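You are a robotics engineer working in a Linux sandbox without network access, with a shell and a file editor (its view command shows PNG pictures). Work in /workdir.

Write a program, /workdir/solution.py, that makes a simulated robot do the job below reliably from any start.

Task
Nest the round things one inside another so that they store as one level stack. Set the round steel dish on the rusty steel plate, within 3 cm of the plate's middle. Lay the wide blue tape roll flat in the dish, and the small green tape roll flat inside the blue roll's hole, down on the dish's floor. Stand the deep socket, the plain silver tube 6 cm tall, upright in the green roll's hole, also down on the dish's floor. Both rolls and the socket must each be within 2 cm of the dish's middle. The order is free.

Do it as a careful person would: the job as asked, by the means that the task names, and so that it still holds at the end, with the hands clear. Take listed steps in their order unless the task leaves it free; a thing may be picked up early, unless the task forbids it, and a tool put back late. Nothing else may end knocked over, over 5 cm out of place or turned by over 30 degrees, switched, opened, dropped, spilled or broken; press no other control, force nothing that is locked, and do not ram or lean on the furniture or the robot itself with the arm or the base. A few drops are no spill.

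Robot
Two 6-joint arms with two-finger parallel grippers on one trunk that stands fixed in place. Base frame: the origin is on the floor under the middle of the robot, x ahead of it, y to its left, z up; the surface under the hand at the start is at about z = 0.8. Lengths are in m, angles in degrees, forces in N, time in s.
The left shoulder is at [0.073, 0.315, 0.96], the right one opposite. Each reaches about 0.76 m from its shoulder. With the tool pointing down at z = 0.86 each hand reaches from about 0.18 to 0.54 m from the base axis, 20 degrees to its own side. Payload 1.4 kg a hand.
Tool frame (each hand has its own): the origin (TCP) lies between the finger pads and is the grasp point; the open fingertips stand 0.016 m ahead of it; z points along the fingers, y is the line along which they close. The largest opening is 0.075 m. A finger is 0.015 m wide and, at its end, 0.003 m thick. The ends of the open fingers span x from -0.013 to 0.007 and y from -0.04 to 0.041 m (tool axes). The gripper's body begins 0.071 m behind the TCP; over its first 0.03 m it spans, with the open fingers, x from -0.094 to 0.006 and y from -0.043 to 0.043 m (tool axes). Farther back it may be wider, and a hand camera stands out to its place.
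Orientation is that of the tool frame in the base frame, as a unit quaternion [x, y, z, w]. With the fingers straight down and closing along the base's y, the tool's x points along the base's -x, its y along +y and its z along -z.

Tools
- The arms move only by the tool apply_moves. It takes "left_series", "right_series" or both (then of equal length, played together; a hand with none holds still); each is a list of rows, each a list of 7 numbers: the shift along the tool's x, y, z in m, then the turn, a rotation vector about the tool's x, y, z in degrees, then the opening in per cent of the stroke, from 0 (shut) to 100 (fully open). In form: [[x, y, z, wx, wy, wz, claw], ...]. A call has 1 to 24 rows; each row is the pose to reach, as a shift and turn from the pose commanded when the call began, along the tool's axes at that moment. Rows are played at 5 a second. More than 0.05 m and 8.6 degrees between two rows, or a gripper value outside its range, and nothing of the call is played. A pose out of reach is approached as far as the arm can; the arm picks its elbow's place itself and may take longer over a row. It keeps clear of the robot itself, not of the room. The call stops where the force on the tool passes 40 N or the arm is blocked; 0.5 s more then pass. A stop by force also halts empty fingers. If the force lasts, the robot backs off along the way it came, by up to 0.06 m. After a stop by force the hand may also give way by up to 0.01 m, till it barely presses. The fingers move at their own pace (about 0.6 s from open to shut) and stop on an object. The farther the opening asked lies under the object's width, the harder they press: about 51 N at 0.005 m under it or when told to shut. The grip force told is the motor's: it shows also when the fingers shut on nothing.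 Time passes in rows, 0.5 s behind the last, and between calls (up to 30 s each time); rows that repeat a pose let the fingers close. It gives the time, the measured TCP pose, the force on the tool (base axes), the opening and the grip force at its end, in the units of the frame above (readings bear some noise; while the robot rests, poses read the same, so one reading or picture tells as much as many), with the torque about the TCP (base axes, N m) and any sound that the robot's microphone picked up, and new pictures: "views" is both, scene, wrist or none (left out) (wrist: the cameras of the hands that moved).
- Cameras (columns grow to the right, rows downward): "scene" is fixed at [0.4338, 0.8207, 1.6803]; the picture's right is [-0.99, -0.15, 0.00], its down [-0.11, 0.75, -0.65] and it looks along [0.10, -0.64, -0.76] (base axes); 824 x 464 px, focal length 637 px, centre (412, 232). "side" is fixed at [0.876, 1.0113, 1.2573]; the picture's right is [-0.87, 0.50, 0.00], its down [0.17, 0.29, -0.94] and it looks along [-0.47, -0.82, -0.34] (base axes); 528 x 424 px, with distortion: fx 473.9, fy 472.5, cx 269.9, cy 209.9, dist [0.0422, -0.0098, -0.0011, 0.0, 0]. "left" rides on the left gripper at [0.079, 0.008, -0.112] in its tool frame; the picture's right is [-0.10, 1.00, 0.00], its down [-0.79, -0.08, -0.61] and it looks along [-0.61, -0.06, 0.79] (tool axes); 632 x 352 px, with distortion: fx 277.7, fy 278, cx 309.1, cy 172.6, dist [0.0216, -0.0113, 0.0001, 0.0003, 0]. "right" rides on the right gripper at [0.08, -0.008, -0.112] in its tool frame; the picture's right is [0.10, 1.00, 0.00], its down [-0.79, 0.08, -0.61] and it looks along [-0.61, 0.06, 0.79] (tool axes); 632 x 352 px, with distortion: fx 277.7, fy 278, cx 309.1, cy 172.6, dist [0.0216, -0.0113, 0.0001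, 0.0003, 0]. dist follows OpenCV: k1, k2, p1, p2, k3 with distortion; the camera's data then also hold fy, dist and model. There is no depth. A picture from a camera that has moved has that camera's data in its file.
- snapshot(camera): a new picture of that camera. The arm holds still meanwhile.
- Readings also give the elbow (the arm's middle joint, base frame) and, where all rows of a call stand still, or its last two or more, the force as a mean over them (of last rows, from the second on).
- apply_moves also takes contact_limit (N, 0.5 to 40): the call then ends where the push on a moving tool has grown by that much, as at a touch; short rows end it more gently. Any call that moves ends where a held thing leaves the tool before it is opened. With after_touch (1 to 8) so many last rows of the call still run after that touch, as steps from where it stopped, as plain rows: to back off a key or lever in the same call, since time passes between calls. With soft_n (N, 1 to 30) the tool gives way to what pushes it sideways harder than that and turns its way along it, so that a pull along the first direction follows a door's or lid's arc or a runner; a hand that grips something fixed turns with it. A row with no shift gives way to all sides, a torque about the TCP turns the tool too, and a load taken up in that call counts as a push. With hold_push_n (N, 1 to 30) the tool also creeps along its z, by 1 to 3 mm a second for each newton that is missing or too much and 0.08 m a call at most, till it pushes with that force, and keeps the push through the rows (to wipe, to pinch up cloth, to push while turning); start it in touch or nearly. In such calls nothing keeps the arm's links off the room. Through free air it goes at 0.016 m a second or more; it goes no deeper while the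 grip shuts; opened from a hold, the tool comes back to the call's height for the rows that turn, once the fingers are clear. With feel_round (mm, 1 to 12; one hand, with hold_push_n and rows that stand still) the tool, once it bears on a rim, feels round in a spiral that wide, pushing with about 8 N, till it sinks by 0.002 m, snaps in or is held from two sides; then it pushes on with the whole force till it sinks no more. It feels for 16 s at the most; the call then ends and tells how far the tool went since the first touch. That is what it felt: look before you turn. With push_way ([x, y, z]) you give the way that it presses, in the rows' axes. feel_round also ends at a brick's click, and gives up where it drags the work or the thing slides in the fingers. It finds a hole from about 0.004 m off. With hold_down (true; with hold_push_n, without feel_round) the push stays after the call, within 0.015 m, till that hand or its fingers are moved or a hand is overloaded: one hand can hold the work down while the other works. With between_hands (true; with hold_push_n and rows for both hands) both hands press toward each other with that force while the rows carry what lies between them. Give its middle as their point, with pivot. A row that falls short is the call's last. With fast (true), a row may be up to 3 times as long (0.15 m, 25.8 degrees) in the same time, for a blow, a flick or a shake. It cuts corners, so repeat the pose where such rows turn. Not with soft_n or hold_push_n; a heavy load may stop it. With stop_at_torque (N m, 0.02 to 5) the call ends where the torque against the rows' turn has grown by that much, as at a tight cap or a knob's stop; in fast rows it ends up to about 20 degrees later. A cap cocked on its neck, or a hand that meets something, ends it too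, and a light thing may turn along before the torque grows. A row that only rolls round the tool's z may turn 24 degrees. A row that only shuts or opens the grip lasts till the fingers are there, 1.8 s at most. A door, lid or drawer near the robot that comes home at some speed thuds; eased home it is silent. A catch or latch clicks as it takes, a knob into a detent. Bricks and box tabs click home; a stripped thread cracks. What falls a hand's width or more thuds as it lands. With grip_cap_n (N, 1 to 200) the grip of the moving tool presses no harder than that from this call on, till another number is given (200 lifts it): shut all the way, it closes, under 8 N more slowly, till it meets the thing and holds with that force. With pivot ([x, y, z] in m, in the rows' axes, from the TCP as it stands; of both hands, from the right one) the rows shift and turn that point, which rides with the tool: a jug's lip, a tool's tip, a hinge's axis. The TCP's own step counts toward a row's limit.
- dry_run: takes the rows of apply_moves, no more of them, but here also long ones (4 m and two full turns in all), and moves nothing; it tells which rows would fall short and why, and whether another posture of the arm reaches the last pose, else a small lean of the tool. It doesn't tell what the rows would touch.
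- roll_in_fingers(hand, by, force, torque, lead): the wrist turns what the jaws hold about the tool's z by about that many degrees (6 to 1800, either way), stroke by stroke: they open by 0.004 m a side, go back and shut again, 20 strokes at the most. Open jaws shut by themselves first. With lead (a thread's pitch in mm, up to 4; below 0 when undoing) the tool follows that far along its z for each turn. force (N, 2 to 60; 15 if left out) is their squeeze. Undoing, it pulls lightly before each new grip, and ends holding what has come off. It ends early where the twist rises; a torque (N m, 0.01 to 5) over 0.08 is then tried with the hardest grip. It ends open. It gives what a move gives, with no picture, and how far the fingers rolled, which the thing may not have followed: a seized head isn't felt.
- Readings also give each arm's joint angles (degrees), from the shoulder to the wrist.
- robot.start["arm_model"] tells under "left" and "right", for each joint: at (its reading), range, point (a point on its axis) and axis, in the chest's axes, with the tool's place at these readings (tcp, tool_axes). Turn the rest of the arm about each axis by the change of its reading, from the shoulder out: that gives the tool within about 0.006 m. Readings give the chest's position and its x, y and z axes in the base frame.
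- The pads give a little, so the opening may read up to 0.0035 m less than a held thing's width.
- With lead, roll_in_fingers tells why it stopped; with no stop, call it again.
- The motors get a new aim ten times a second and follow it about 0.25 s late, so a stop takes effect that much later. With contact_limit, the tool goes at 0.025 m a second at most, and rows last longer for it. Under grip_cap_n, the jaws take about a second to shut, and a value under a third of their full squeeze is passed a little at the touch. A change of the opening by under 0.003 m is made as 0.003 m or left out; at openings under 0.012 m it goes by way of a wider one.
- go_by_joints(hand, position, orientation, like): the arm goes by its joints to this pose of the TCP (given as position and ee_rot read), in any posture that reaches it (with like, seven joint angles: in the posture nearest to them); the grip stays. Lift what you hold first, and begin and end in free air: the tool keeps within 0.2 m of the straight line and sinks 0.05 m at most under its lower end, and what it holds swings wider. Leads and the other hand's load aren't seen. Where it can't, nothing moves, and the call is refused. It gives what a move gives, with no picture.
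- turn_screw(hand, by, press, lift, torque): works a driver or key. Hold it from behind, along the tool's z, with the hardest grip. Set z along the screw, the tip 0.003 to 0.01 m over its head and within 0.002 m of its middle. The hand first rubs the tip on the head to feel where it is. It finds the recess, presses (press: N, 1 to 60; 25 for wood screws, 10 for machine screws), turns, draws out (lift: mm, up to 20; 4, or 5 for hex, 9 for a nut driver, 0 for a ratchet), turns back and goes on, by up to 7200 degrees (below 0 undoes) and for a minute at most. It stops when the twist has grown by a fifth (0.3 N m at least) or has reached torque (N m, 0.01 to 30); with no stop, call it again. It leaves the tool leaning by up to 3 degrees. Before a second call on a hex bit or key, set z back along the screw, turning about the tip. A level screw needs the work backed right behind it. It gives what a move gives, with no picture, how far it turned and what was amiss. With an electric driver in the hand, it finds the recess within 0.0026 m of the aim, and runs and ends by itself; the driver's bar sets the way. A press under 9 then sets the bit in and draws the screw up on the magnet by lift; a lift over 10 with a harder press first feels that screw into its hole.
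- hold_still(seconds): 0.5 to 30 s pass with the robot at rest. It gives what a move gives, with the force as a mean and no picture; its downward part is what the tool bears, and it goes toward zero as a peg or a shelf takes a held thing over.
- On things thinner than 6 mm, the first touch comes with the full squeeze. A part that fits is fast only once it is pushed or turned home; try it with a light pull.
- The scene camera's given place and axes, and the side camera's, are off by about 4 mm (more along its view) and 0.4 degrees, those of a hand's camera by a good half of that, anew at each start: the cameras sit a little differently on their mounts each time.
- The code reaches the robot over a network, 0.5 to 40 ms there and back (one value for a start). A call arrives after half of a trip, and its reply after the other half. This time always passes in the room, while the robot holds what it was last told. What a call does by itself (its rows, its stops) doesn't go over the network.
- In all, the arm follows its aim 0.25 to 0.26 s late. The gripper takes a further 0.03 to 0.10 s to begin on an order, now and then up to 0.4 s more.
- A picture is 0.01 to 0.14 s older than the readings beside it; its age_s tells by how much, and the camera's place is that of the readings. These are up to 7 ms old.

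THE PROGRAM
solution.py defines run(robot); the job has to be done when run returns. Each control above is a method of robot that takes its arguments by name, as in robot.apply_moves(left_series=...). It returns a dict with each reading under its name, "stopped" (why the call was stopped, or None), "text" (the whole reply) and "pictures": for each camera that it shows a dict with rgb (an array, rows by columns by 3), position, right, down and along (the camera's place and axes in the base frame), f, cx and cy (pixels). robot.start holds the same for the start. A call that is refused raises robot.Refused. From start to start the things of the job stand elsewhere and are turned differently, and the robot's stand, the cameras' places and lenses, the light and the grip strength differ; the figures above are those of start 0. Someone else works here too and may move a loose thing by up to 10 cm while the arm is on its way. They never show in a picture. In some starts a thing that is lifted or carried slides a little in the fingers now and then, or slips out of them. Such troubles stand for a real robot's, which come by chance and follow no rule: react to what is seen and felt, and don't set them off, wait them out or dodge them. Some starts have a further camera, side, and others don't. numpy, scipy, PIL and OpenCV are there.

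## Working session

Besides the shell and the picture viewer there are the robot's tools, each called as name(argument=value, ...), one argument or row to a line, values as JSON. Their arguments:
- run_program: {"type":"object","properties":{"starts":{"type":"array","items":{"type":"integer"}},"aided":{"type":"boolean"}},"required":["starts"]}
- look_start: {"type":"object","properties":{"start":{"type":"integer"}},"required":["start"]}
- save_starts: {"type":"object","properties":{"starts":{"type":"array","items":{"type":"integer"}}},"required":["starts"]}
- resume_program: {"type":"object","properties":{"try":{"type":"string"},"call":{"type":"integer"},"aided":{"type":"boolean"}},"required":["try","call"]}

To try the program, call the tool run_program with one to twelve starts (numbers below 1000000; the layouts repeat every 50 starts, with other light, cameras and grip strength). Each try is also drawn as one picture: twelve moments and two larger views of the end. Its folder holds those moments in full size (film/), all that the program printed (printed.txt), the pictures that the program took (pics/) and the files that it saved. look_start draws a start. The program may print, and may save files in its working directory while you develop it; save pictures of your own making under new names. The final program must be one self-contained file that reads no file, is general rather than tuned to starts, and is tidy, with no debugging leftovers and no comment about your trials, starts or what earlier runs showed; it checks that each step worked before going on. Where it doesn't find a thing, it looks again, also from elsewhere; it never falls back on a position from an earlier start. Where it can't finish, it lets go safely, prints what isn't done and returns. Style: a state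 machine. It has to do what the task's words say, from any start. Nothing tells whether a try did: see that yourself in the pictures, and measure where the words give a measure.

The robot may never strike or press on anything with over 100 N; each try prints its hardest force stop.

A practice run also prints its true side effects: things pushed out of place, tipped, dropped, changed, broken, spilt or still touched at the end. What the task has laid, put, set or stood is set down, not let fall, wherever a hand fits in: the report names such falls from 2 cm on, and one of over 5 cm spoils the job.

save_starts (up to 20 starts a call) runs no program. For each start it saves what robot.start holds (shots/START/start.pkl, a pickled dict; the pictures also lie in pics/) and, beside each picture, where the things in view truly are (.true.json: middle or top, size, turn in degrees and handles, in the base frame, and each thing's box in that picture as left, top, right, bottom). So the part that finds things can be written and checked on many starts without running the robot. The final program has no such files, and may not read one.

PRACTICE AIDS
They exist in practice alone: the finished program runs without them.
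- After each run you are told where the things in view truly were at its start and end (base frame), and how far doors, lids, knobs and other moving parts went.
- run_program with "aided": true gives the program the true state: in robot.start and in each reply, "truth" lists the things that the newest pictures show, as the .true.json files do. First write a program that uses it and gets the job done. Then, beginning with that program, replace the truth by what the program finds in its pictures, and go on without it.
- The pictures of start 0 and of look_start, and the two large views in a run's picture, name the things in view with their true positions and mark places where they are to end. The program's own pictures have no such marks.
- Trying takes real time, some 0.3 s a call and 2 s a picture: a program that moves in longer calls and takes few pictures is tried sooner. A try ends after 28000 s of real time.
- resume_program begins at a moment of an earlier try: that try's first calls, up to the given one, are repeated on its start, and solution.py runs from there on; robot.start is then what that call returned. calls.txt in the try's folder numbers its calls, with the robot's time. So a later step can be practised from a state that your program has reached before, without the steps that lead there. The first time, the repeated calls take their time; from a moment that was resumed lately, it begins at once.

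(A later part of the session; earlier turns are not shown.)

```bash
cd /workdir; cat src/a_geo.py src/b_vision.py
```

```text
"""Nests a steel dish, two tape rolls and a deep socket on a rusty plate.

Each hand first calibrates its pose readings against the grain of the table.
A state machine then takes one thing at a time through find, grasp, place and
check, in the order dish, green roll, blue roll, socket. Things are measured by
fitting their outlines to the pictures, on the table as well as in the fingers.

Poses are 4 x 4 matrices in the base frame, lengths are in metres and angles in
degrees. The origin of a thing is the middle of its underside.
"""
import itertools
from dataclasses import dataclass, replace
from enum import Enum, auto

import cv2
import numpy as np
from scipy.spatial.transform import Rotation

TABLE = 0.8
UP = np.array([0.0, 0.0, 1.0])


# ---------------------------------------------------------------- poses

def shift(x, y=None, z=None):
    offset = np.asarray(x) if y is None else np.stack(np.broadcast_arrays(x, y, z), -1)
    pose = np.tile(np.eye(4), offset.shape[:-1] + (1, 1))
    pose[..., :3, 3] = offset
    return pose


def turn(axis, degrees):
    c, s = np.cos(np.radians(degrees)), np.sin(np.radians(degrees))
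    i, j = {"x": (1, 2), "y": (2, 0), "z": (0, 1)}[axis]
    pose = np.tile(np.eye(4), np.shape(degrees) + (1, 1))
    pose[..., i, i], pose[..., i, j], pose[..., j, i], pose[..., j, j] = c, -s, s, c
    return pose


def inverse(pose):
    return np.linalg.inv(pose)


def carry(pose, points):
    """Points moved by a pose, or by each pose of a stack."""
    offset = pose[:3, 3] if pose.ndim == 2 else pose[..., None, :3, 3]
    return np.asarray(points) @ np.swapaxes(pose[..., :3, :3], -1, -2) + offset


def nudge(step, about=np.zeros(3)):
    """The motion by step (a shift and a rotation vector) about a point."""
    pose = shift(about + step[:3])
    pose[:3, :3] = Rotation.from_rotvec(step[3:], degrees=True).as_matrix()
    return pose @ shift(-about)


def difference(pose, origin):
    """The step that takes origin to pose, in base axes."""
    rotation = Rotation.from_matrix(pose[:3, :3] @ origin[:3, :3].T)
    return np.r_[pose[:3, 3] - origin[:3, 3], rotation.as_rotvec(degrees=True)]


def raised(pose, height):
    return shift(0, 0, height) @ pose


def aimed(heading, tilt, roll=0.0):
    """A tool's orientation: fingers down, then tilted forward along the heading."""
    return turn("z", heading) @ turn("y", 180 - tilt) @ turn("z", roll)


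def slope(pose):
    return np.degrees(np.arccos(min(1.0, abs(pose[2, 2]))))


def fallen(pose):
    return slope(pose) > 60


def apart(a, b):
    return np.linalg.norm(a[:2, 3] - b[:2, 3])


def unit(vectors):
    return vectors / (np.linalg.norm(vectors, axis=-1, keepdims=True) + 1e-12)


def grid(*axes):
    """All combinations of some values, as one flat array for each axis."""
    return [axis.ravel() for axis in np.meshgrid(*axes)]


# ---------------------------------------------------------------- shapes

@dataclass
class Edge:
    """Points on an outline, with its direction and the way out of the thing."""
    points: np.ndarray
    along: np.ndarray
    outward: np.ndarray
    channel: str
    weight: float    # low for an edge that is often not to be seen


def circle(radius, z, channel, count, sense=1, keep=None, weight=1.0):
    angles = np.linspace(0, 2 * np.pi, count, endpoint=False)
    radial = np.c_[np.cos(angles), np.sin(angles), np.zeros(count)]
    if keep:
        radial = radial[keep(radial)]
    return Edge(radial * radius + z * UP, np.cross(UP, radial), sense * radial, channel, weight)


def line(start, end, outward, channel, count, weight=1.0):
    start, end = np.asarray(start, float), np.asarray(end, float)
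    points = start + np.linspace(0.06, 0.94, count)[:, None] * (end - start)
    return Edge(points, np.tile(unit(end - start), (count, 1)), np.tile(outward, (count, 1)), channel, weight)


def clip_rays(points, eye, axis, low, high):
    """The span of each ray from a point (0) to the eye (1) that lies in a slab."""
    run = eye[axis] - points[..., axis]
    run = np.where(np.abs(run) < 1e-9, 1e-9, run)
    a, b = (low - points[..., axis]) / run, (high - points[..., axis]) / run
    return np.maximum(np.minimum(a, b), 0), np.minimum(np.maximum(a, b), 1)


@dataclass(frozen=True)
class Round:
    """An upright tube."""
    name: str
    outer: float
    inner: float
    height: float

    @property
    def reach(self):
        return self.outer + 0.02

    def distance(self, points):
        gaps = np.stack([np.hypot(points[..., 0], points[..., 1]) - self.outer,
                         np.abs(points[..., 2] - self.height / 2) - self.height / 2])
        return np.linalg.norm(np.maximum(gaps, 0), axis=0) + np.minimum(gaps.max(0), 0)

    def hides(self, points, eye, grow):
        first, last = clip_rays(points, eye, 2, -grow, self.height + grow)
        start, run = points[..., :2], eye[:2] - points[..., :2]
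        nearest = np.clip(-(start * run).sum(-1) / ((run * run).sum(-1) + 1e-12), first, last)
        least, *ends = (np.linalg.norm(start + t[..., None] * run, axis=-1) for t in (nearest, first, last))
        return (first < last) & (least < self.outer + grow) & (np.maximum(*ends) > self.inner - grow)

    def skin(self):
        return np.vstack([circle(self.outer, z, "", 16).points for z in (0, self.height)])


@dataclass(frozen=True)
class Roll(Round):
    core: float
    colour: str

    def outline(self, eye):
        face = self.height if eye[2] > self.height / 2 else 0.0
        return [circle(self.core, face, self.colour, 56, sense=-1),
                circle(self.outer, face, self.colour, 72, keep=lambda n: n @ eye < self.outer),
                circle(self.outer, self.height - face, self.colour, 36, keep=lambda n: n @ eye > 1.1 * self.outer)]


@dataclass(frozen=True)
class Dish(Round):
    floor: float
    floor_radius: float

    def hides(self, points, eye, grow):
        base = Round("", (self.outer + self.floor_radius) / 2, -1.0, self.floor - 0.004)
        return super().hides(points, eye, grow) | base.hides(points, eye, grow)

    def outline(self, eye):
        return [circle(self.outer - 0.0006, self.height, "any", 96),
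                circle(self.floor_radius, self.floor, "any", 48, weight=0.3)]


class Socket(Round):
    """Its flanks mirror what lies behind them; its bright top round the dark bore is what shows best."""

    def outline(self, eye):
        edges = [circle(self.outer - 0.0005, self.height, "any", 32), circle(self.outer, 0.0, "any", 24, weight=0.5)]
        if eye[2] - self.height > 0.3 * np.linalg.norm(eye[:2]):
            edges.append(circle(self.inner, self.height, "dark", 32))
        spread = np.arccos(min(1.0, self.outer / np.linalg.norm(eye[:2])))
        for angle in np.arctan2(eye[1], eye[0]) + np.array([-spread, spread]):
            radial = np.array([np.cos(angle), np.sin(angle), 0])
            edges.append(line(radial * self.outer, radial * self.outer + self.height * UP, radial, "any", 20, 0.3))
        return edges


@dataclass(frozen=True)
class Block:
    name: str
    length: float
    width: float
    height: float

    @property
    def reach(self):
        return np.hypot(self.length, self.width) / 2

    def bounds(self):
        return np.array([[-self.length, -self.width, 0], [self.length, self.width, 2 * self.height]]) / 2

    def distance(self, points):
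        low, high = self.bounds()
        gaps = np.maximum(low - points, points - high)
        return np.linalg.norm(np.maximum(gaps, 0), axis=-1) + np.minimum(gaps.max(-1), 0)

    def hides(self, points, eye, grow):
        low, high = self.bounds()
        spans = np.array([clip_rays(points, eye, k, low[k] - grow, high[k] + grow) for k in range(3)])
        return spans[:, 0].max(0) < spans[:, 1].min(0)

    def outline(self, eye):
        corners = np.array([[1, 1, 0], [-1, 1, 0], [-1, -1, 0], [1, -1, 0]]) * (self.bounds()[1] - 0.0006)
        edges = []
        for a, b in zip(corners, np.roll(corners, -1, axis=0)):
            outward = unit(a + b)
            level = 0 if (eye - a) @ outward > 0 else self.height
            edges.append(line(a + level * UP, b + level * UP, outward, "any", 28))
        return edges


PLATE = Block("rusty plate", 0.17, 0.11, 0.012)
DISH = Dish("steel dish", 0.075, 0.072, 0.042, floor=0.014, floor_radius=0.063)
BLUE = Roll("blue roll", 0.056, 0.038, 0.025, core=0.041, colour="blue")
GREEN = Roll("green roll", 0.031, 0.0175, 0.019, core=0.0205, colour="green")
SOCKET = Socket("socket", 0.0125, 0.009, 0.06)
CARTON = Block("cardboard box", 0.38, 0.315, 0.21)
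CLUTTER = Block("tall things in the box", 0.25, 0.315, 0.36)
PLANK = Block("plank", 0.21, 0.9, 0.04)
BENCH = Block("bench", 1.0, 3.0, TABLE)
STAND = Block("robot's stand", 0.4, 1.0, 0.93)
PAIL = Round("red pail", 0.155, 0.0, 0.37)

TOPPLE = turn("y", 90) @ shift(0, 0, -SOCKET.height / 2)    # the socket on its side, from its middle
END_OVER_END = shift(0, 0, SOCKET.height) @ turn("x", 180)


class Fingers:
    """The gripper's fingers at an opening, in the tool frame."""
    height = 0.0

    def __init__(self, width):
        self.width = width

    def edges(self, side):
        """The outer and the inner edge of a finger as its camera sees them, tip first."""
        thickness = np.array([0.0034, 0.0053, 0.0073, 0.0127, 0.0236])
        outer = np.c_[[0.0057] * 5, side * (self.width / 2 + thickness), [0.0132, 0.0027, -0.0093, -0.0233, -0.0493]]
        inner = np.c_[[-0.0076, -0.0145, -0.0256, -0.0394], [side * (self.width / 2 + 0.0005)] * 4,
                      [0.0137, 0.0067, -0.0093, -0.0313]]
        return outer, inner

    def outline(self, eye):
        return [line(a, b, [0, side * sense, 0], "dark", 10) for side in (-1, 1)
                for edge, sense in zip(self.edges(side), (1, -1)) for a, b in zip(edge, edge[1:])]

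    def hides(self, points, eye, grow):
        return np.zeros(len(points), bool)

    def balls(self):
        """Rows of x, y, z and a radius that stand for the whole hand, with a margin where it is bulky."""
        rows = [(0.089, 0, -0.12, 0.022), (0.05, 0, -0.122, 0.016), (-0.106, 0, -0.175, 0.05),
                (-0.044, 0, -0.12, 0.04), (-0.044, 0, -0.167, 0.045)]
        for side in (-1, 1):
            outer, inner = self.edges(side)
            rows += [(0.006, side * (self.width / 2 + 0.003), 0.016, 0)]
            rows += [(*point, 0) for point in np.vstack([outer, inner])]
            rows += [(x, side * (self.width / 2 + 0.024), -0.068, 0.02) for x in (-0.008, -0.044, -0.08)]
        return np.array(rows)


# ---------------------------------------------------------------- pictures

class View:
    """A picture, its camera and the pixels that the hand leaves free."""

    def __init__(self, picture, correction=np.eye(4)):
        self.picture = picture
        pose = shift(picture["position"])
        pose[:3, :3] = Rotation.from_matrix(np.c_[picture["right"], picture["down"], picture["along"]]).as_matrix()
        self.pose = correction @ pose
        self.rgb = cv2.GaussianBlur(picture["rgb"].astype(np.float32), (0, 0), 0.7)
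        self.free = np.zeros(self.rgb.shape[:2], np.float32)
        self.free[3:-3, 3:-3] = 1
        self.channels = {}

    @property
    def eye(self):
        return self.pose[:3, 3]

    def project(self, points):
        local = (points - self.eye) @ self.pose[:3, :3]
        x, y = np.moveaxis(np.clip(local[..., :2] / np.maximum(local[..., 2:], 1e-4), -1.6, 1.6), -1, 0)
        k1, k2, p1, p2, k3 = self.picture.get("dist", np.zeros(5))
        r2 = np.minimum(x * x + y * y, 2.5)
        gain = 1 + r2 * (k1 + r2 * (k2 + r2 * k3))
        x, y = x * gain + 2 * p1 * x * y + p2 * (r2 + 2 * x * x), y * gain + 2 * p2 * x * y + p1 * (r2 + 2 * y * y)
        f, fy = self.picture["f"], self.picture.get("fy", self.picture["f"])
        pixels = np.stack([f * x + self.picture["cx"], fy * y + self.picture["cy"]], -1)
        return np.where(local[..., 2:] > 0.01, pixels, -100.0)

    def mask_hand(self, tool, width):
        parts = [np.array([[0.007, y, z] for y in (-0.08, 0.08) for z in (-0.06, -0.1)])]
        for side in (-1, 1):
            outer, inner = Fingers(width).edges(side)
            parts += [np.vstack([outer[k:k + 2], inner[k:k + 2]]) for k in range(4)]
            parts.append(np.vstack([outer[4], inner[3], outer[4] - 0.015 * UP, [-0.09, side * width / 2, -0.06]]))
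        hand = np.zeros(self.free.shape, np.uint8)
        for part in parts:
            cv2.fillConvexPoly(hand, cv2.convexHull(self.project(carry(tool, part)).astype(np.int32)), 1)
        self.free[cv2.dilate(hand, np.ones((9, 9), np.uint8)) > 0] = 0

    def channel(self, name):
        if name not in self.channels:
            r, g, b = np.moveaxis(self.rgb, -1, 0)
            total = r + g + b + 40
            self.channels[name] = {
                "blue": lambda: (b - r) / 60,
                "green": lambda: (g - r) / 30,
                "warm": lambda: (r - b) / total,
                "dim": lambda: -0.5 * np.log(total),
                "dark": lambda: -3 * total / cv2.GaussianBlur(total, (0, 0), 6),
                "any": lambda: np.dstack([-self.channel("dark") / 1.5, 8 * self.channel("warm")]),
                "is blue": lambda: np.clip(10 * (b - np.maximum(r, g)) / total - 0.4, 0, 1),
                "is green": lambda: np.clip(12 * (g - np.maximum(r, b)) / total - 0.1, 0, 1),
                "is red": lambda: np.clip(6 * (r - 2 * g + b) / total - 0.9, 0, 1),
                "is rust": lambda: np.clip(14 * (r - 2 * g + b) / total - 0.7, 0, 1),
                "is grey": lambda: np.clip(1 - 5 * np.abs(self.channel("warm")), 0, 1),
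            }[name]()
        return self.channels[name]

    def sample(self, image, pixels):
        grid = pixels.astype(np.float32).reshape(len(pixels), -1, 2)
        values = cv2.remap(image, grid, None, cv2.INTER_LINEAR)
        return values.reshape(pixels.shape[:-1] + image.shape[2:])

    def sees(self, points, solids, grow=0.002):
        if not len(points):
            return np.zeros(0, bool)
        visible = self.sample(self.free, self.project(points)) > 0.99
        for shape, pose in solids:
            back = inverse(pose)
            visible &= ~shape.hides(carry(back, points), carry(back, self.eye), grow)
        return visible


class Plan:
    """A view redrawn as seen from straight above, for things at one height."""

    def __init__(self, view, area, z, step, solids):
        (x0, x1), (y0, y1) = area
        x, y = np.meshgrid(np.arange(x0, x1, step), np.arange(y0, y1, step))
        self.view, self.step = view, step
        self.points = np.dstack([x, y, np.full_like(x, z)])
        self.pixels = view.project(self.points)
        self.seen = (view.sees(self.points, solids) & (view.eye[2] > z + 0.02)).astype(np.float32)

    def image(self, channel):
        return self.view.sample(self.view.channel(channel), self.pixels)

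    def offsets(self, reach, heading=0):
        """A stencil's coordinates, along and across a heading."""
< truncated 47 characters >h / self.step), int(reach / self.step) + 1)
        return np.tensordot(turn("z", -heading)[:2, :2], np.meshgrid(ticks, ticks), 1)

    def mean(self, image, stencil, least=0.35):
        """The mean under the stencil at each place; low where too little of it is seen."""
        def total(values):
            return cv2.filter2D(values.astype(np.float32), -1, kernel, borderType=cv2.BORDER_CONSTANT)
        kernel = (stencil / np.abs(stencil).sum()).astype(np.float32)
        summed = total(image * self.seen)
        kernel = np.abs(kernel)
        return summed / np.maximum(total(self.seen), least)

    def ring(self, channel, inner, outer):
        radius = np.hypot(*self.offsets(outer))
        return self.mean(self.image(channel), (radius >= inner) & (radius <= outer))

    def edge(self, normals, stencil):
        """How well edges with these normals (as angles) lie under the stencil."""
        image = cv2.GaussianBlur(self.image("any"), (0, 0), 1)
        gx, gy = (cv2.Sobel(image, -1, *order, scale=0.125) for order in ((1, 0), (0, 1)))
        power = (gx * gx + gy * gy).sum(-1) + 0.01
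        straight, slanted = (gx * gx - gy * gy).sum(-1) / power, 2 * (gx * gy).sum(-1) / power
        parts = ((straight, stencil * np.cos(2 * normals)), (slanted, stencil * np.sin(2 * normals)))
        return sum(self.mean(image, part, 0.6) * np.abs(part).sum() for image, part in parts) / stencil.sum()

    def round_edge(self, radius):
        x, y = self.offsets(radius + 2 * self.step)
        return self.edge(np.arctan2(y, x), np.abs(np.hypot(x, y) - radius) < self.step)

    def oblong(self, length, width, heading):
        """Stencils of an oblong: its inside, its border, the border's normals and its surroundings."""
        u, v = np.abs(self.offsets(np.hypot(length, width) / 2 + 0.015, heading))
        gap = np.maximum(u - length / 2, v - width / 2)
        normals = np.radians(heading + 90 * (v - width / 2 > u - length / 2))
        return gap < 0, np.abs(gap) < self.step, normals, (gap > 0.003) & (gap < 0.015)

    def oblongs(self, length, width, image):
        """How well an oblong with more of the image than round it fits at each place, and at what heading."""
        scores = []
        for heading in range(0, 180, 6):
            inside, border, normals, around = self.oblong(length, width, heading)
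            scores.append(self.edge(normals, border) + self.mean(image, inside, 0.01) - self.mean(image, around, 0.01))
        return np.max(scores, 0), 6 * np.argmax(scores, 0)

    def peaks(self, score, least, count=2):
        score = score.copy()
        for _ in range(count):
            index = np.unravel_index(score.argmax(), score.shape)
            if score[index] < least:
                return
            yield float(score[index]), index
            score[np.linalg.norm(self.points - self.points[index], axis=-1) < 0.03] = -1


# ---------------------------------------------------------------- fitting outlines

SLIDING = np.diag([0.03, 0.03, 0, 0, 0, 10])
RESTING = np.diag([0.03, 0.03, 0.002, 0.8, 0.8, 10])
SEATED = np.diag([0.004, 0.004, 0.0007, 0.5, 0.5, 5])
LOOSE = np.diag([0.008, 0.008, 0.008, 10, 10, 5])


@dataclass
class Fit:
    pose: np.ndarray
    share: float    # of the visible outline that lies on edges of the picture
    shown: float    # of the outline that is visible
    strayed: float  # from the guess, in units of the spread


def find_edges(view, pixels, normals, channel, span):
    """The offset along each normal to the best edge, and whether there is one."""
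    steps = np.arange(-span - 1, span + 1.1, 0.5)
    across = normals[:, ::-1] * [1, -1]
    spots = pixels[:, None] + steps[:, None] * normals[:, None]
    profile = sum(view.sample(view.channel(channel), spots + k * across[:, None]) for k in (-1.2, 0, 1.2)) / 3
    drop = profile[:, :-2] - profile[:, 2:]
    strength = np.linalg.norm(drop, axis=-1) if drop.ndim == 3 else drop
    left, middle, right = strength[:, :-2], strength[:, 1:-1], strength[:, 2:]
    valid = (middle >= left) & (middle > right) & (middle > 0.1)
    valid &= view.sample(view.free, spots[:, 2:-2]) > 0.99
    if channel in ("blue", "green"):
        valid &= view.sample(view.channel("is " + channel), spots[:, 2:-2] - 2 * normals[:, None]) > 0.01
    merit = valid * np.sqrt(np.abs(middle)) * np.exp(-0.5 * (steps[2:-2] / (0.8 * span)) ** 2)
    best = np.arange(len(pixels)), merit.argmax(1)
    fine = 0.25 * (right - left)[best] / np.maximum((2 * middle - left - right)[best], 1e-6)
    return steps[2:-2][best[1]] + np.clip(fine, -0.25, 0.25), valid[best]


def refine(slopes, offsets, state, scales):
    """The change of a state (in units of its spread) that best explains offsets with outliers among them."""
    change = np.zeros(len(state))
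    for scale in scales:
        weight = 0.5 / (1 + ((offsets - slopes @ change) / scale) ** 2) ** 2
        change = np.linalg.solve(slopes.T @ (slopes * weight[:, None]) + np.eye(len(state)),
                                 slopes.T @ (weight * offsets) - state)
    return change


def fit(shape, guess, views, solids, spread, spans=(12, 8, 5, 3, 3, 2), about=None, start=np.zeros(6)):
    """Moves a shape from the guess, by about spread at most, till its outline matches the views."""
    middle = carry(guess, [0, 0, shape.height / 2]) if about is None else about
    state, share, shown = start.copy(), 0.0, 0.0
    for span in spans:
        pose = nudge(spread @ state, middle) @ guess
        probes = np.array([nudge(spread @ (state + delta), middle) @ guess for delta in 1e-3 * np.eye(6)])
        slopes, offsets, matched, visible, total = [np.zeros((0, 6))], [np.zeros(0)], 0, 0, 0
        for view, edge in [(view, edge) for view in views for edge in shape.outline(carry(inverse(pose), view.eye))]:
            points = carry(pose, edge.points)
            keep = view.sees(points, solids) & view.sees(points, [(shape, pose)], -0.001)
            visible, total = visible + edge.weight * keep.sum(), total + edge.weight * len(keep)
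            if keep.any():
                local = edge.points[keep]
                pixels, ahead, outside = (view.project(carry(pose, local + 1e-4 * way))
                                          for way in (0, edge.along[keep], edge.outward[keep]))
                normals = unit(ahead - pixels)[:, ::-1] * [1, -1]
                normals *= np.where(((outside - pixels) * normals).sum(1) < 0, -1, 1)[:, None]
                offset, found = find_edges(view, pixels, normals, edge.channel, span)
                moved = ((view.project(carry(probes, local)) - pixels) * normals).sum(-1)
                slopes.append(1e3 * moved.T[found])
                offsets.append(offset[found])
                matched += edge.weight * (np.abs(offset[found]) < 1.3).sum()
        slopes, offsets = np.vstack(slopes), np.concatenate(offsets)
        share, shown = matched / max(visible, 16), visible / total
        state += refine(slopes, offsets, state, span * np.array([0.7, 0.5, 0.35, 0.35]))
    return Fit(nudge(spread @ state, middle) @ guess, share, shown, np.abs(state).max())


def fit_resting(shape, guess, view, solids):
    """Slides a shape onto its outline, and only then lets it rise or lean a little."""
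    slid = fit(shape, guess, [view], solids, SLIDING, (12, 8, 5))
    return fit(shape, slid.pose, [view], solids, RESTING, (3, 3, 2))


def fit_widely(shape, guess, view, solids, spread, about=None):
    """The best of fits that begin all round the guess and end within three times the spread of it."""
    best = Fit(guess, 0.0, 0.0, 0.0)
    for start in [np.zeros(6), *np.random.default_rng(0).normal(size=(14, 6))]:
        if best.share < 0.85:
            found = fit(shape, guess, [view], solids, spread, (16, 12, 9, 7, 5, 3, 3, 2), about, start)
            best = max(best, found, key=lambda entry: (entry.strayed < 3) * entry.share * entry.shown ** 0.3)
    return best


# ---------------------------------------------------------------- searching

def propose(shape, view, area, base, solids):
    """Likely poses, with their scores, of a shape that rests level at the height base."""
    step = 0.001 if shape is SOCKET else 0.002
    plan = Plan(view, area, base + shape.height, step, solids)
    if not plan.seen.any():
        return []
    headings = np.zeros(plan.seen.shape)
    if shape is PLATE:
        score, headings = plan.oblongs(PLATE.length, PLATE.width, plan.image("dim") + plan.image("is grey"))
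        score *= np.minimum(3 * plan.ring("is rust", 0, 0.04), 1)
    elif shape is DISH:
        grey = plan.ring("is grey", 0, 0.068) - plan.ring("is grey", 0.078, 0.092)
        score = plan.round_edge(DISH.outer - 0.001) + grey
    elif shape is SOCKET:
        score = (plan.round_edge(SOCKET.outer) + plan.round_edge(SOCKET.inner)) * plan.ring("is grey", 0, 0.012)
    else:
        colour = "is " + shape.colour
        score = plan.ring(colour, shape.core, shape.outer) - plan.ring(colour, 0, shape.inner)
    return [(value, shift(*plan.points[index][:2], base) @ turn("z", headings[index]))
            for value, index in plan.peaks(score, 0.3)]


def propose_fallen(view, area, solids):
    """Likely poses, either way round, of the socket lying on the bench: grey, with wood on all four sides."""
    plan = Plan(view, area, TABLE + 1.75 * SOCKET.outer, 0.002, solids)
    if not plan.seen.any():
        return []
    wood = plan.image("warm") / np.median(plan.image("warm")[plan.seen > 0])
    inside = [(along, 0, 0.009, 0.007) for along in (-0.019, 0, 0.019)]
    around = [(0, 0.018, 0.028, 0.006), (0, -0.018, 0.028, 0.006), (0.039, 0, 0.007, 0.012), (-0.039, 0, 0.007, 0.012)]
    scores = []
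    for heading in range(0, 180, 5):
        u, v = plan.offsets(0.05, heading)
        means = [[plan.mean(np.clip(image, 0, 1), (np.abs(u - a) < c) & (np.abs(v - b) < d), least) for a, b, c, d in patches]
                 for image, patches, least in ((1 - np.abs(wood), inside, 0.7), (wood, around, 0.3))]
        scores.append(sum(np.min(part, 0) + np.mean(part, 0) for part in means) / 2 - 1)
    return [shift(*plan.points[index][:2], TABLE + SOCKET.outer) @ turn("z", 5 * np.argmax(scores, 0)[index]) @ TOPPLE
            for _, index in plan.peaks(np.max(scores, 0), 0.28, 3)]


def facing(pose, eye):
    """How squarely the socket's top end faces an eye, from -1 to 1."""
    return unit(carry(inverse(pose), eye) - SOCKET.height / 2 * UP)[2]


def shows_bore(view, pose):
    """Whether the top end of the fallen socket is dark, as its open end is. The closed one mirrors the bench."""
    end = carry(pose, np.vstack([circle(radius, SOCKET.height, "", 12).points for radius in (0.003, 0.006, 0.009)]))
    wood = circle(0.05, TABLE, "", 48).points + end.mean(0) * [1, 1, 0]
    end, wood = (view.sample(view.rgb, view.project(points)).sum(-1) for points in (end, wood))
    return np.percentile(end, 15) < 0.42 * np.median(wood)


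def find_carton(views):
    """The pose of the cardboard box, from its light rim round a dark inside."""
    area = (0.3, 1.3), (-0.6, 0.5)
    plans = [Plan(view, area, TABLE + CARTON.height, 0.003, []) for view in views]
    best = 0.0, None
    for heading in range(-12, 13, 3):
        score = 0
        for plan in plans:
            _, rim, normals, _ = plan.oblong(CARTON.length - 0.006, CARTON.width - 0.006, heading)
            _, within, _, _ = plan.oblong(CARTON.length - 0.03, CARTON.width - 0.03, heading)
            lit = 2 * plan.image("dim") + plan.image("is grey")
            size = (len(rim) - len(within)) // 2
            contrast = np.pad(within, size) / within.sum() - rim / rim.sum()
            score = score + plan.edge(normals, rim) + plan.mean(lit - np.median(lit[plan.seen > 0]), contrast, 0.6)
        for value, index in plans[0].peaks(score, best[0], 1):
            best = value, shift(*plans[0].points[index][:2], TABLE) @ turn("z", heading)
    return best[1]


def find_pail(views, solids):
    """The pose of the red pail, from red just inside its silhouette and none just outside."""
    x, y = np.meshgrid(np.arange(0.4, 1.0, 0.008), np.arange(-0.8, 0.8, 0.008))
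    feet = np.c_[x.ravel(), y.ravel(), np.full(x.size, TABLE)]
    feet = feet[np.min([shape.distance(carry(inverse(pose), feet)) for shape, pose in solids], 0) > 0.12]
    score = np.zeros(len(feet))
    for view in views:
        toward = (view.eye - feet) * [1, 1, 0]
        heading = np.arctan2(toward[:, 1], toward[:, 0])
        flank = np.arccos(np.minimum(0.135 / np.linalg.norm(toward, axis=1), 1))
        for height, part in [(0, part) for part in np.linspace(-0.8, 0.8, 13)] + list(itertools.product(
                np.linspace(0.02, 0.34, 9), (-1, 1))):
            radial = np.c_[np.cos(heading + part * flank), np.sin(heading + part * flank), 0 * flank]
            for gap in (0.008, 0.02):
                inside, outside = (feet + height * UP + (0.125 + 0.06 * height + way) * radial for way in (-gap, gap))
                red = [view.sample(view.channel("is red"), view.project(points)) for points in (inside, outside)]
                score += view.sees(inside, solids) * view.sees(outside, solids) * (red[0] - red[1])
    return shift(feet[score.argmax()])


# ---------------------------------------------------------------- the grain of the bench

def grain(view, solids):
    """Marks in the wood: their places on the bench, as this view has them, and their descriptors."""
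    x, y, _ = view.eye + view.pose[:3, 2] * min(0.3, (view.eye[2] - TABLE) / max(0.1, -view.pose[2, 2]))
    plan = Plan(view, ((x - 0.3, x + 0.25), (y - 0.3, y + 0.3)), TABLE, 0.0008, [])
    image = cv2.createCLAHE(3, (8, 8)).apply(view.sample(view.picture["rgb"][..., 1].copy(), plan.pixels))
    marks, descriptors = cv2.SIFT_create(2500, contrastThreshold=0.01, edgeThreshold=15).detectAndCompute(
        image, plan.seen.astype(np.uint8))
    if len(marks) < 12:
        return np.zeros((0, 3)), None
    places = plan.points[0, 0] + plan.step * np.array([(*mark.pt, 0) for mark in marks])
    clear = view.sees(places, solids, 0.02)
    return places[clear], descriptors[clear]


def match(first, second):
    """The places that two views give to a sample of the marks that both show."""
    (here, words), (there, others) = first, second
    if min(len(here), len(there)) >= 12:
        pairs = np.array([(here[best.queryIdx], there[best.trainIdx])
                          for best, rival in cv2.BFMatcher().knnMatch(words, others, 2)
                          if best.distance < 0.8 * rival.distance]).reshape(-1, 2, 3)
        pairs = pairs[np.linalg.norm(pairs[:, 0] - pairs[:, 1], axis=1) < 0.05]
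        if len(pairs) >= 12:
            _, agree = cv2.findHomography(pairs[:, 0, :2].copy(), pairs[:, 1, :2].copy(), cv2.RANSAC, 0.0012)
            if agree is not None and agree.sum() >= 12:
                return np.random.default_rng(0).permutation(pairs[agree[:, 0] > 0])[:16]
    return np.zeros((0, 2, 3))
```

```bash
cd /workdir; cat src/c_arm.py src/d_plan.py
```

```text
# ---------------------------------------------------------------- the arms

LOWEST = np.array([-148, -88, 2, -88, 2, -118])
HIGHEST = np.array([173, 118, 175, 88, 178, 118])
HOME = np.array([0, 26.8, 93.2, 59.7, 90, 0])            # the posture in which the tool's place reads true
FRICTION = np.array([20, 68, 45, 25, 22, 22]) / 100      # by which each joint trails its aim
DROOP = np.array([0, 0.3, 0, 0.5, 0, 0])                 # of each joint, with its link held out level
PLAY = 0.12                                              # of each joint, from one move to the next
ERROR_SPREAD = np.array([0.35, 0.25, 0.25, 2.5, 2, 2.5] + [0.001] * 3 + [0.25] * 3)
STROKE = 0.075
CAMERA = np.array([0.08, 0.0, -0.112])
UPPER_ARM = Round("upper arm", 0.043, 0.0, 0.314)


class Setback(Exception):
    """A step that did not go as planned."""


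class Linkage:
    """The kinematics of one arm and the errors of its readings. All of it works on stacks."""

    def __init__(self, side):
        self.sign = 1 if side == "right" else -1
        self.base = np.array([0.06, -0.3 * self.sign, 0.96])
        self.mount = np.eye(4)    # the fingers' place as the camera sees it
        self.assume(np.zeros(12))

    def assume(self, errors):
        """Takes on the joints' offsets and the shift and turn of the hand."""
        self.bias, self.wrist = errors[:6], nudge(errors[6:])
        self.origin = shift(self.forward(HOME)[:3, 3] - self.forward(HOME + self.offsets(HOME))[:3, 3])

    def offsets(self, joints):
        return self.bias + DROOP * np.sin(np.radians(np.cumsum(joints * [0, 1, 1, 1, 0, 0], -1)))

    def frames(self, joints):
        q = np.moveaxis(joints, -1, 0)
        return list(itertools.accumulate([
            shift(self.base) @ turn("z", self.sign * q[0]),
            shift(0.02, 0, 0) @ turn("y", q[1]),
            shift(0, 0, 0.264) @ turn("y", q[2]),
            shift(-0.06, 0, 0.245) @ turn("y", q[3]),
            shift(0, 0, 0.0738) @ turn("x", self.sign * (q[4] - 90)),
            turn("z", self.sign * q[5]) @ shift(0.0438, 0, 0.1667)], np.matmul))

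    def forward(self, joints):
        return self.frames(joints)[-1]

    def backward(self, poses):
        """The joints at which poses are read; the elbow is straight where they are out of reach."""
        x, y, z = np.moveaxis((poses @ shift(-0.0438, 0, -0.1667))[..., :3, 3] - self.base, -1, 0)
        heading = np.arctan2(y, x)
        axes = turn("z", -np.degrees(heading)) @ poses
        pitch = np.arctan2(axes[..., 0, 2], axes[..., 2, 2]) % (2 * np.pi)
        yaw = np.arcsin(np.clip(-axes[..., 1, 2], -1, 1))
        roll = np.arctan2(axes[..., 1, 0], axes[..., 1, 1])
        out, up = np.hypot(x, y) - 0.02 - 0.0738 * np.sin(pitch), z - 0.0738 * np.cos(pitch)
        upper, lower = 0.264, np.hypot(0.245, 0.06)
        bend = np.arccos(np.clip((out ** 2 + up ** 2 - upper ** 2 - lower ** 2) / (2 * upper * lower), -1, 1))
        shoulder = np.arctan2(out, up) - np.arctan2(lower * np.sin(bend), upper + lower * np.cos(bend))
        elbow = bend + np.arctan2(0.06, 0.245)
        return np.degrees(np.stack([self.sign * heading, shoulder, elbow, pitch - shoulder - elbow,
                                    np.pi / 2 + self.sign * yaw, self.sign * roll], -1))

    def tool_at(self, joints):
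        return self.origin @ self.forward(joints + self.offsets(joints)) @ self.wrist

    def joints_for(self, tools):
        joints = self.backward(inverse(self.origin) @ tools @ inverse(self.wrist))
        return joints - self.offsets(joints)

    def correction(self, joints, play=0.0):
        """The motion that takes the camera from where it is read to where it is."""
        return self.tool_at(joints + play) @ inverse(self.forward(joints) @ self.mount)

    def heading(self, point):
        return np.degrees(np.arctan2(point[1] - self.base[1], point[0] - self.base[0]))

    @staticmethod
    def strain(joints):
        """The cost of a posture: infinite at the joints' limits and with the elbow straight."""
        room = np.minimum(np.minimum(joints - LOWEST, HIGHEST - joints).min(-1), (joints[..., 2] - 18) / 2)
        cost = ((joints[..., 4] - 90) / 35) ** 2 + (joints[..., 5] / 80) ** 2 + 12 / np.maximum(room, 1)
        return np.where(room > 3, cost, np.inf)

    def calibrate(self, postures, eyes, matches):
        """Finds the errors with which all views agree on the places of marks on the bench."""
        which = np.vstack([np.tile(key, (len(pairs), 1)) for key, pairs in matches.items()])
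        rays = np.vstack(list(matches.values())) - eyes[which]
        spread = 0.003 * np.linalg.norm(rays, axis=-1).mean(1, keepdims=True)
        undo = inverse(self.correction(postures))

        def gaps(state):
            self.assume(state[:12] * ERROR_SPREAD)
            moves = self.correction(postures, PLAY * state[12:].reshape(-1, 6)) @ undo
            eye = carry(moves, eyes[:, None])[which, 0]
            ray = (moves[which, :3, :3] @ rays[..., None])[..., 0]
            spots = eye + ray * (TABLE - eye[..., 2:]) / ray[..., 2:]
            return ((spots[:, 0, :2] - spots[:, 1, :2]) / spread).ravel()

        state = np.zeros(12 + postures.size)
        for scale in (60, 20, 8, 4, 3):
            offsets = gaps(state)
            slopes = np.array([(offsets - gaps(state + delta)) * 1e3 for delta in 1e-3 * np.eye(len(state))]).T
            state += refine(slopes, offsets, state, (scale, scale))
        self.assume(state[:12] * ERROR_SPREAD)


class Arm(Linkage):
    """An arm on the robot. It leads each joint by its friction and learns the sag under a load."""

    def __init__(self, robot, side):
        super().__init__(side)
        self.robot, self.side = robot, side
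        self.read(robot.start)
        self.aim = self.joints
        self.sag = np.zeros(6)
        self.opening = self.width
        self.load = None    # the held shape and its pose in the tool frame

    def read(self, reply):
        self.width = reply[self.side + "_width"]
        joints = np.delete(np.array(reply[self.side + "_joint angles"], float), 2)
        places = self.forward(joints + np.vstack([np.zeros(6), 0.1 * np.eye(6)]))[:, :3, 3]
        slopes = (places[1:] - places[0]).T / 0.1
        miss = reply[self.side + "_position"] - places[0]
        self.joints = joints + slopes.T @ np.linalg.solve(slopes @ slopes.T + 1e-6 * np.eye(3), miss)

    @property
    def tool(self):
        return self.tool_at(self.joints)

    def held(self):
        return [(self.load[0], self.tool @ self.load[1])] if self.load else []

    def picture(self):
        return self.robot.snapshot(camera=self.side)["pictures"][self.side]

    def view(self, picture=None, joints=None):
        """The corrected view of the hand's camera: a new one, or that of an earlier picture."""
        if picture is None:
            picture, joints = self.picture(), self.joints
        view = View(picture, self.correction(joints))
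        view.mask_hand(self.tool_at(joints), self.width)
        return view

    def find_fingers(self, pictures):
        """Measures where the fingers stand before the camera, from pictures with different backgrounds."""
        mean = np.mean([picture["rgb"] for picture in pictures], axis=0)
        view = View(dict(pictures[-1], rgb=mean), inverse(self.forward(self.joints)))
        found = fit(Fingers(self.width), np.eye(4), [view], [], np.diag([0.002] * 3 + [0.2] * 3), (16, 12, 8, 5, 3, 2))
        if found.share > 0.5:
            self.mount = found.pose

    def gaps(self, joints, solids, opening=None):
        """The gap from the hand to the upper arm, and from the hand, its load and the forearm to each solid."""
        def gap(shape, pose, centres, radii):
            return (shape.distance(carry(inverse(pose), centres)) - radii).min(-1)

        balls = Fingers(self.opening if opening is None else opening).balls()
        if self.load:
            balls = np.vstack([balls, np.pad(carry(self.load[1], self.load[0].skin()), ((0, 0), (0, 1)))])
        _, shoulder, elbow, wrist, *_ = self.frames(joints)
        hand = carry(self.tool_at(joints), balls[:, :3]), balls[:, 3]
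        forearm = np.linspace(elbow[..., :3, 3], wrist[..., :3, 3], 5, axis=-2), 0.055
        return np.array([gap(UPPER_ARM, shoulder @ shift(0, 0, -0.05), *hand),
                         *(np.minimum(gap(*solid, *hand), gap(*solid, *forearm)) for solid in solids)])

    def clearance(self, joints, solids, opening=None):
        return self.gaps(joints, solids, opening).min(0)

    def play(self, aims):
        moves = inverse(self.forward(self.aim)) @ self.forward(np.array(aims))
        turns = Rotation.from_matrix(moves[:, :3, :3]).as_rotvec(degrees=True)
        rows = np.c_[moves[:, :3, 3], turns, np.full(len(moves), np.clip(100 * self.opening / STROKE, 0, 100))]
        reply = self.robot.apply_moves(**{self.side + "_series": rows.tolist()})
        self.read(reply)
        self.aim = aims[-1]
        if reply["stopped"]:
            self.aim = self.joints
            raise Setback(f"the {self.side} arm stopped: {reply['stopped']}")

    def anchor(self):
        """Gives the arm an absolute aim where it stands, so that the relative rows start from a known pose."""
        pose = self.forward(self.joints)
        reply = self.robot.go_by_joints(hand=self.side, position=pose[:3, 3].tolist(),
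                                        orientation=Rotation.from_matrix(pose[:3, :3]).as_quat().tolist(),
                                        like=np.insert(self.joints, 2, 0).tolist())
        self.aim, self.sag = self.joints, np.zeros(6)
        self.read(reply)

    def grip(self, opening):
        self.opening = opening
        self.play([self.aim] * 3)

    def relax(self):
        """Aims at where the arm stands, so that it does not spring when the fingers open."""
        self.sag = np.zeros(6)
        self.play([(self.aim + self.joints) / 2, self.joints, self.joints])

    def follow(self, postures, step=0.03, free=True):
        """Goes through postures, easing in and out. In free air it learns the sag from where it ends."""
        corners = np.vstack([self.joints, postures])
        path = np.vstack([np.linspace(a, b, 8, endpoint=False) for a, b in zip(corners, corners[1:])] + [corners[-1]])
        places = self.forward(path)[:, :3, 3]
        turned = np.diff(np.c_[path[:, 0], path[:, 1:4].sum(1), path[:, 4:]], axis=0)
        rows = np.maximum(np.linalg.norm(np.diff(places, axis=0), axis=1) / step, np.linalg.norm(turned, axis=1) / 5)
        rows = np.r_[0, np.cumsum(rows + 1e-9)]
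        calls = int(np.ceil(1.5 * rows[-1] / 22))
        for call in range(calls):
            time = np.linspace(0, 1, int(np.ceil(1.5 * rows[-1] / calls)) + 2)[1:]
            marks = (call + time * time * (3 - 2 * time)) * rows[-1] / calls
            goals = np.array([np.interp(marks, rows, column) for column in path.T]).T
            aims, last, way, lead = [], self.joints, np.zeros(6), self.aim - self.joints
            for goal in [*goals, goals[-1]]:
                moving = np.abs(goal - last) > np.where(way == np.sign(goal - last), 0, 0.15)
                way, last = np.where(moving, np.sign(goal - last), way), np.where(moving, goal, last)
                earlier, lead = lead, np.where(way != 0, self.sag + FRICTION * way, lead)
                aims.append(last + (earlier + lead) / 2)
            self.play(aims)
            if np.abs(last - self.joints).max() > 7:
                self.anchor()
                raise Setback(f"the {self.side} arm is held back")
            if free:
                miss = (way != 0) * (last - self.joints)
                scatter = np.clip(miss, -0.6, 0.6)
                self.sag = np.clip(self.sag + 0.25 * scatter + 0.7 * (miss - scatter), -3, 3)

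    def miss(self, tool, weights=(1, 1, 1)):
        return np.linalg.norm((self.tool[:3, 3] - tool[:3, 3]) * weights)

    def glide(self, tool, step=0.012, free=True):
        """Takes the tool along a straight line."""
        start = self.tool
        way = difference(tool, start)
        postures = self.joints_for(np.array([nudge(way * part, start[:3, 3]) @ start for part in (0.25, 0.5, 0.75, 1)]))
        self.follow(np.clip(postures, LOWEST + [1, 1, 15, 1, 1, 1], HIGHEST - 1), step, free)

    def settle(self, tool, within=0.0015, weights=(1, 1, 0.5)):
        """Repeats a move till it ends near enough. The joints stick and slip, so less is asked each time."""
        for slack in (1, 1, 1.2, 1.5, 1.8, 2.1, 2.4, 2.7):
            if self.miss(tool, weights) < within * slack:
                return
            self.glide(tool)

    def travel(self, goal, solids):
        """Goes to a posture by the shortest clear way, lifted and drawn in as need be; tells whether there is one."""
        ends = np.array([self.joints, goal])
        tools = self.tool_at(ends)
        inward = unit((self.base - tools[:, :3, 3]) * [1, 1, 0])
        least = self.gaps(ends, solids)[:, None] - 0.004
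        routes = [(0.0, ends)]
        for level, *pulls in itertools.product(tools[:, 2, 3].min() + np.array([0, 0.02, 0.04, 0.07, 0.11, 0.16, 0.22, 0.3]),
                                               *[(0, 0.05, 0.1, 0.17, 0.25)] * 2):
            steps = inward * np.array(pulls)[:, None] + np.maximum(level - tools[:, 2:3, 3], 0) * UP
            vias = np.clip(self.joints_for(shift(steps) @ tools), LOWEST + 4, HIGHEST - 4)
            if (vias[:, 2] > 22).all() and (np.abs(vias[:, 0] - ends[:, 0]) < 25).all():
                routes.append((np.linalg.norm(steps * [1, 1, 2], axis=1).sum() + 0.01, np.vstack([ends[0], vias, goal])))
        for _, route in sorted(routes, key=lambda entry: entry[0]):
            path = np.vstack([np.linspace(a, b, 2 + int(np.abs(b - a).max() / 1.5)) for a, b in zip(route, route[1:])])
            beyond = np.linalg.norm(self.tool_at(path)[:, None, :3, 3] - tools[:, :3, 3], axis=-1)
            if (self.gaps(path, solids) > np.minimum((least + 0.1 * beyond).min(-1), 0.015)).all():
                self.follow(route[1:], 0.022 if self.load else 0.03)
                return True
        return False


# ---------------------------------------------------------------- ways to hold things

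HOVER = 0.045
PAD = np.array([-0.003, 0.0, 0.007])    # the middle of a finger's pad, in the tool frame


@dataclass
class Grasp:
    tool: np.ndarray    # in the thing's frame
    width: float        # of what the fingers close on
    opening: float      # on the way in
    release: float      # on letting go
    cost: float
    exit: np.ndarray    # from the grasp to the pose above it, in base axes


def pinch(point, tilt, lean=0.0):
    return shift(point) @ turn("x", lean) @ aimed(0, tilt) @ shift(-PAD)


def edgewise(tool, way):
    """The part of a way along which the fingers can pass what is between them."""
    return way - tool[:3, 1] * (tool[:3, 1] @ way)


def grasps(shape):
    """The dish and the blue roll are taken by their wall, the others across their width."""
    tilts = range(5, 51, 5)
    if shape is DISH:
        ways = [(pinch((0, side * 0.07, 0.032), tilt, -side * 16), 0.002, 0.032, 0.016, tilt)
                for tilt in tilts for side in (-1, 1)]
    elif shape is BLUE:
        ways = [(pinch((0, side * 0.047, 0.02), tilt), 0.018, 0.04, 0.023, tilt) for tilt in tilts for side in (-1, 1)]
    elif shape is GREEN:
        ways = [(pinch((0, 0, 0.0135 + 0.00007 * tilt), tilt), 0.062, STROKE, STROKE, tilt) for tilt in tilts[:8]]
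    else:
        ways = [(pinch((0, 0, 0.043), tilt), 0.025, 0.05, 0.04, tilt) for tilt in range(15, 66, 5)]
    return [Grasp(*way, ((tilt - 10) / 20) ** 2, HOVER * UP) for *way, tilt in ways]


def rim_grasps(socket):
    """Nearly level grasps of the socket's end over the box's rim, with a lift as straight as the reach allows."""
    ways = []
    for tilt, lift in itertools.product(range(58, 91, 4), np.array([(2, 0, 56), (0, 0, 48), (-12, 0, 48)]) / 1000):
        tip = 0.016 * np.cos(np.radians(tilt)) + 0.006 * np.sin(np.radians(tilt))
        tool = shift(0, 0, TABLE + CARTON.height + 0.003 - socket[2, 3] + tip) @ aimed(0, tilt) @ shift(0, 0, -0.007)
        ways.append(Grasp(tool, 0.025, 0.044, 0.044, ((tilt - 66) / 12) ** 2 + 400 * (0.002 - lift[0]), lift))
    return ways


def side_grasps():
    """Grasps of the fallen socket. The steep ones serve to stand it up, the others to lay it somewhere handier."""
    return [Grasp(pinch((-np.copysign(0.003, tilt), 0, 0.04), tilt), 0.025, 0.044, 0.04, 0.0, HOVER * UP)
            for tilt in (-130, -110, -90, -75, -60, -50, -40, -30, 40, 50, 58, 66, 74, 82, 90, 105, 120, 135)]


def cheapest(arm, tools, way, solids, opening, tries=8):
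    """The cost and index of the best of some tool poses that is clear, as is the pose way from it."""
    joints = arm.joints_for(np.stack([tools, shift(way) @ tools], 1))
    costs = arm.strain(joints).max(1)
    order = [k for k in np.argsort(costs)[:tries] if np.isfinite(costs[k])]
    if not order:
        return np.inf, None
    room = arm.clearance(joints[order], solids, opening).min(1)
    costs = np.where(room > 0.001, costs[order] + 0.02 / (np.abs(room) + 0.004), np.inf)
    return costs.min(), order[costs.argmin()]


def best_turn(arm, pose, grasp, way, solids):
    """The cost of the best turn about a thing's axis at which a grasp can be had, and that turn."""
    turns = turn("z", np.arange(0, 360, 5))
    cost, index = cheapest(arm, pose @ turns @ grasp.tool, way, solids, grasp.opening, 14)
    return cost, turns[index or 0]


def viewpoints(point, orientation, distance):
    """Tool poses from which the camera has a point in the part of its picture before the fingers."""
    sight = np.array([-np.sin(np.radians(27)), 0, np.cos(np.radians(27))])
    return shift(point) @ orientation @ shift(-CAMERA - np.multiply.outer(distance, sight))
```

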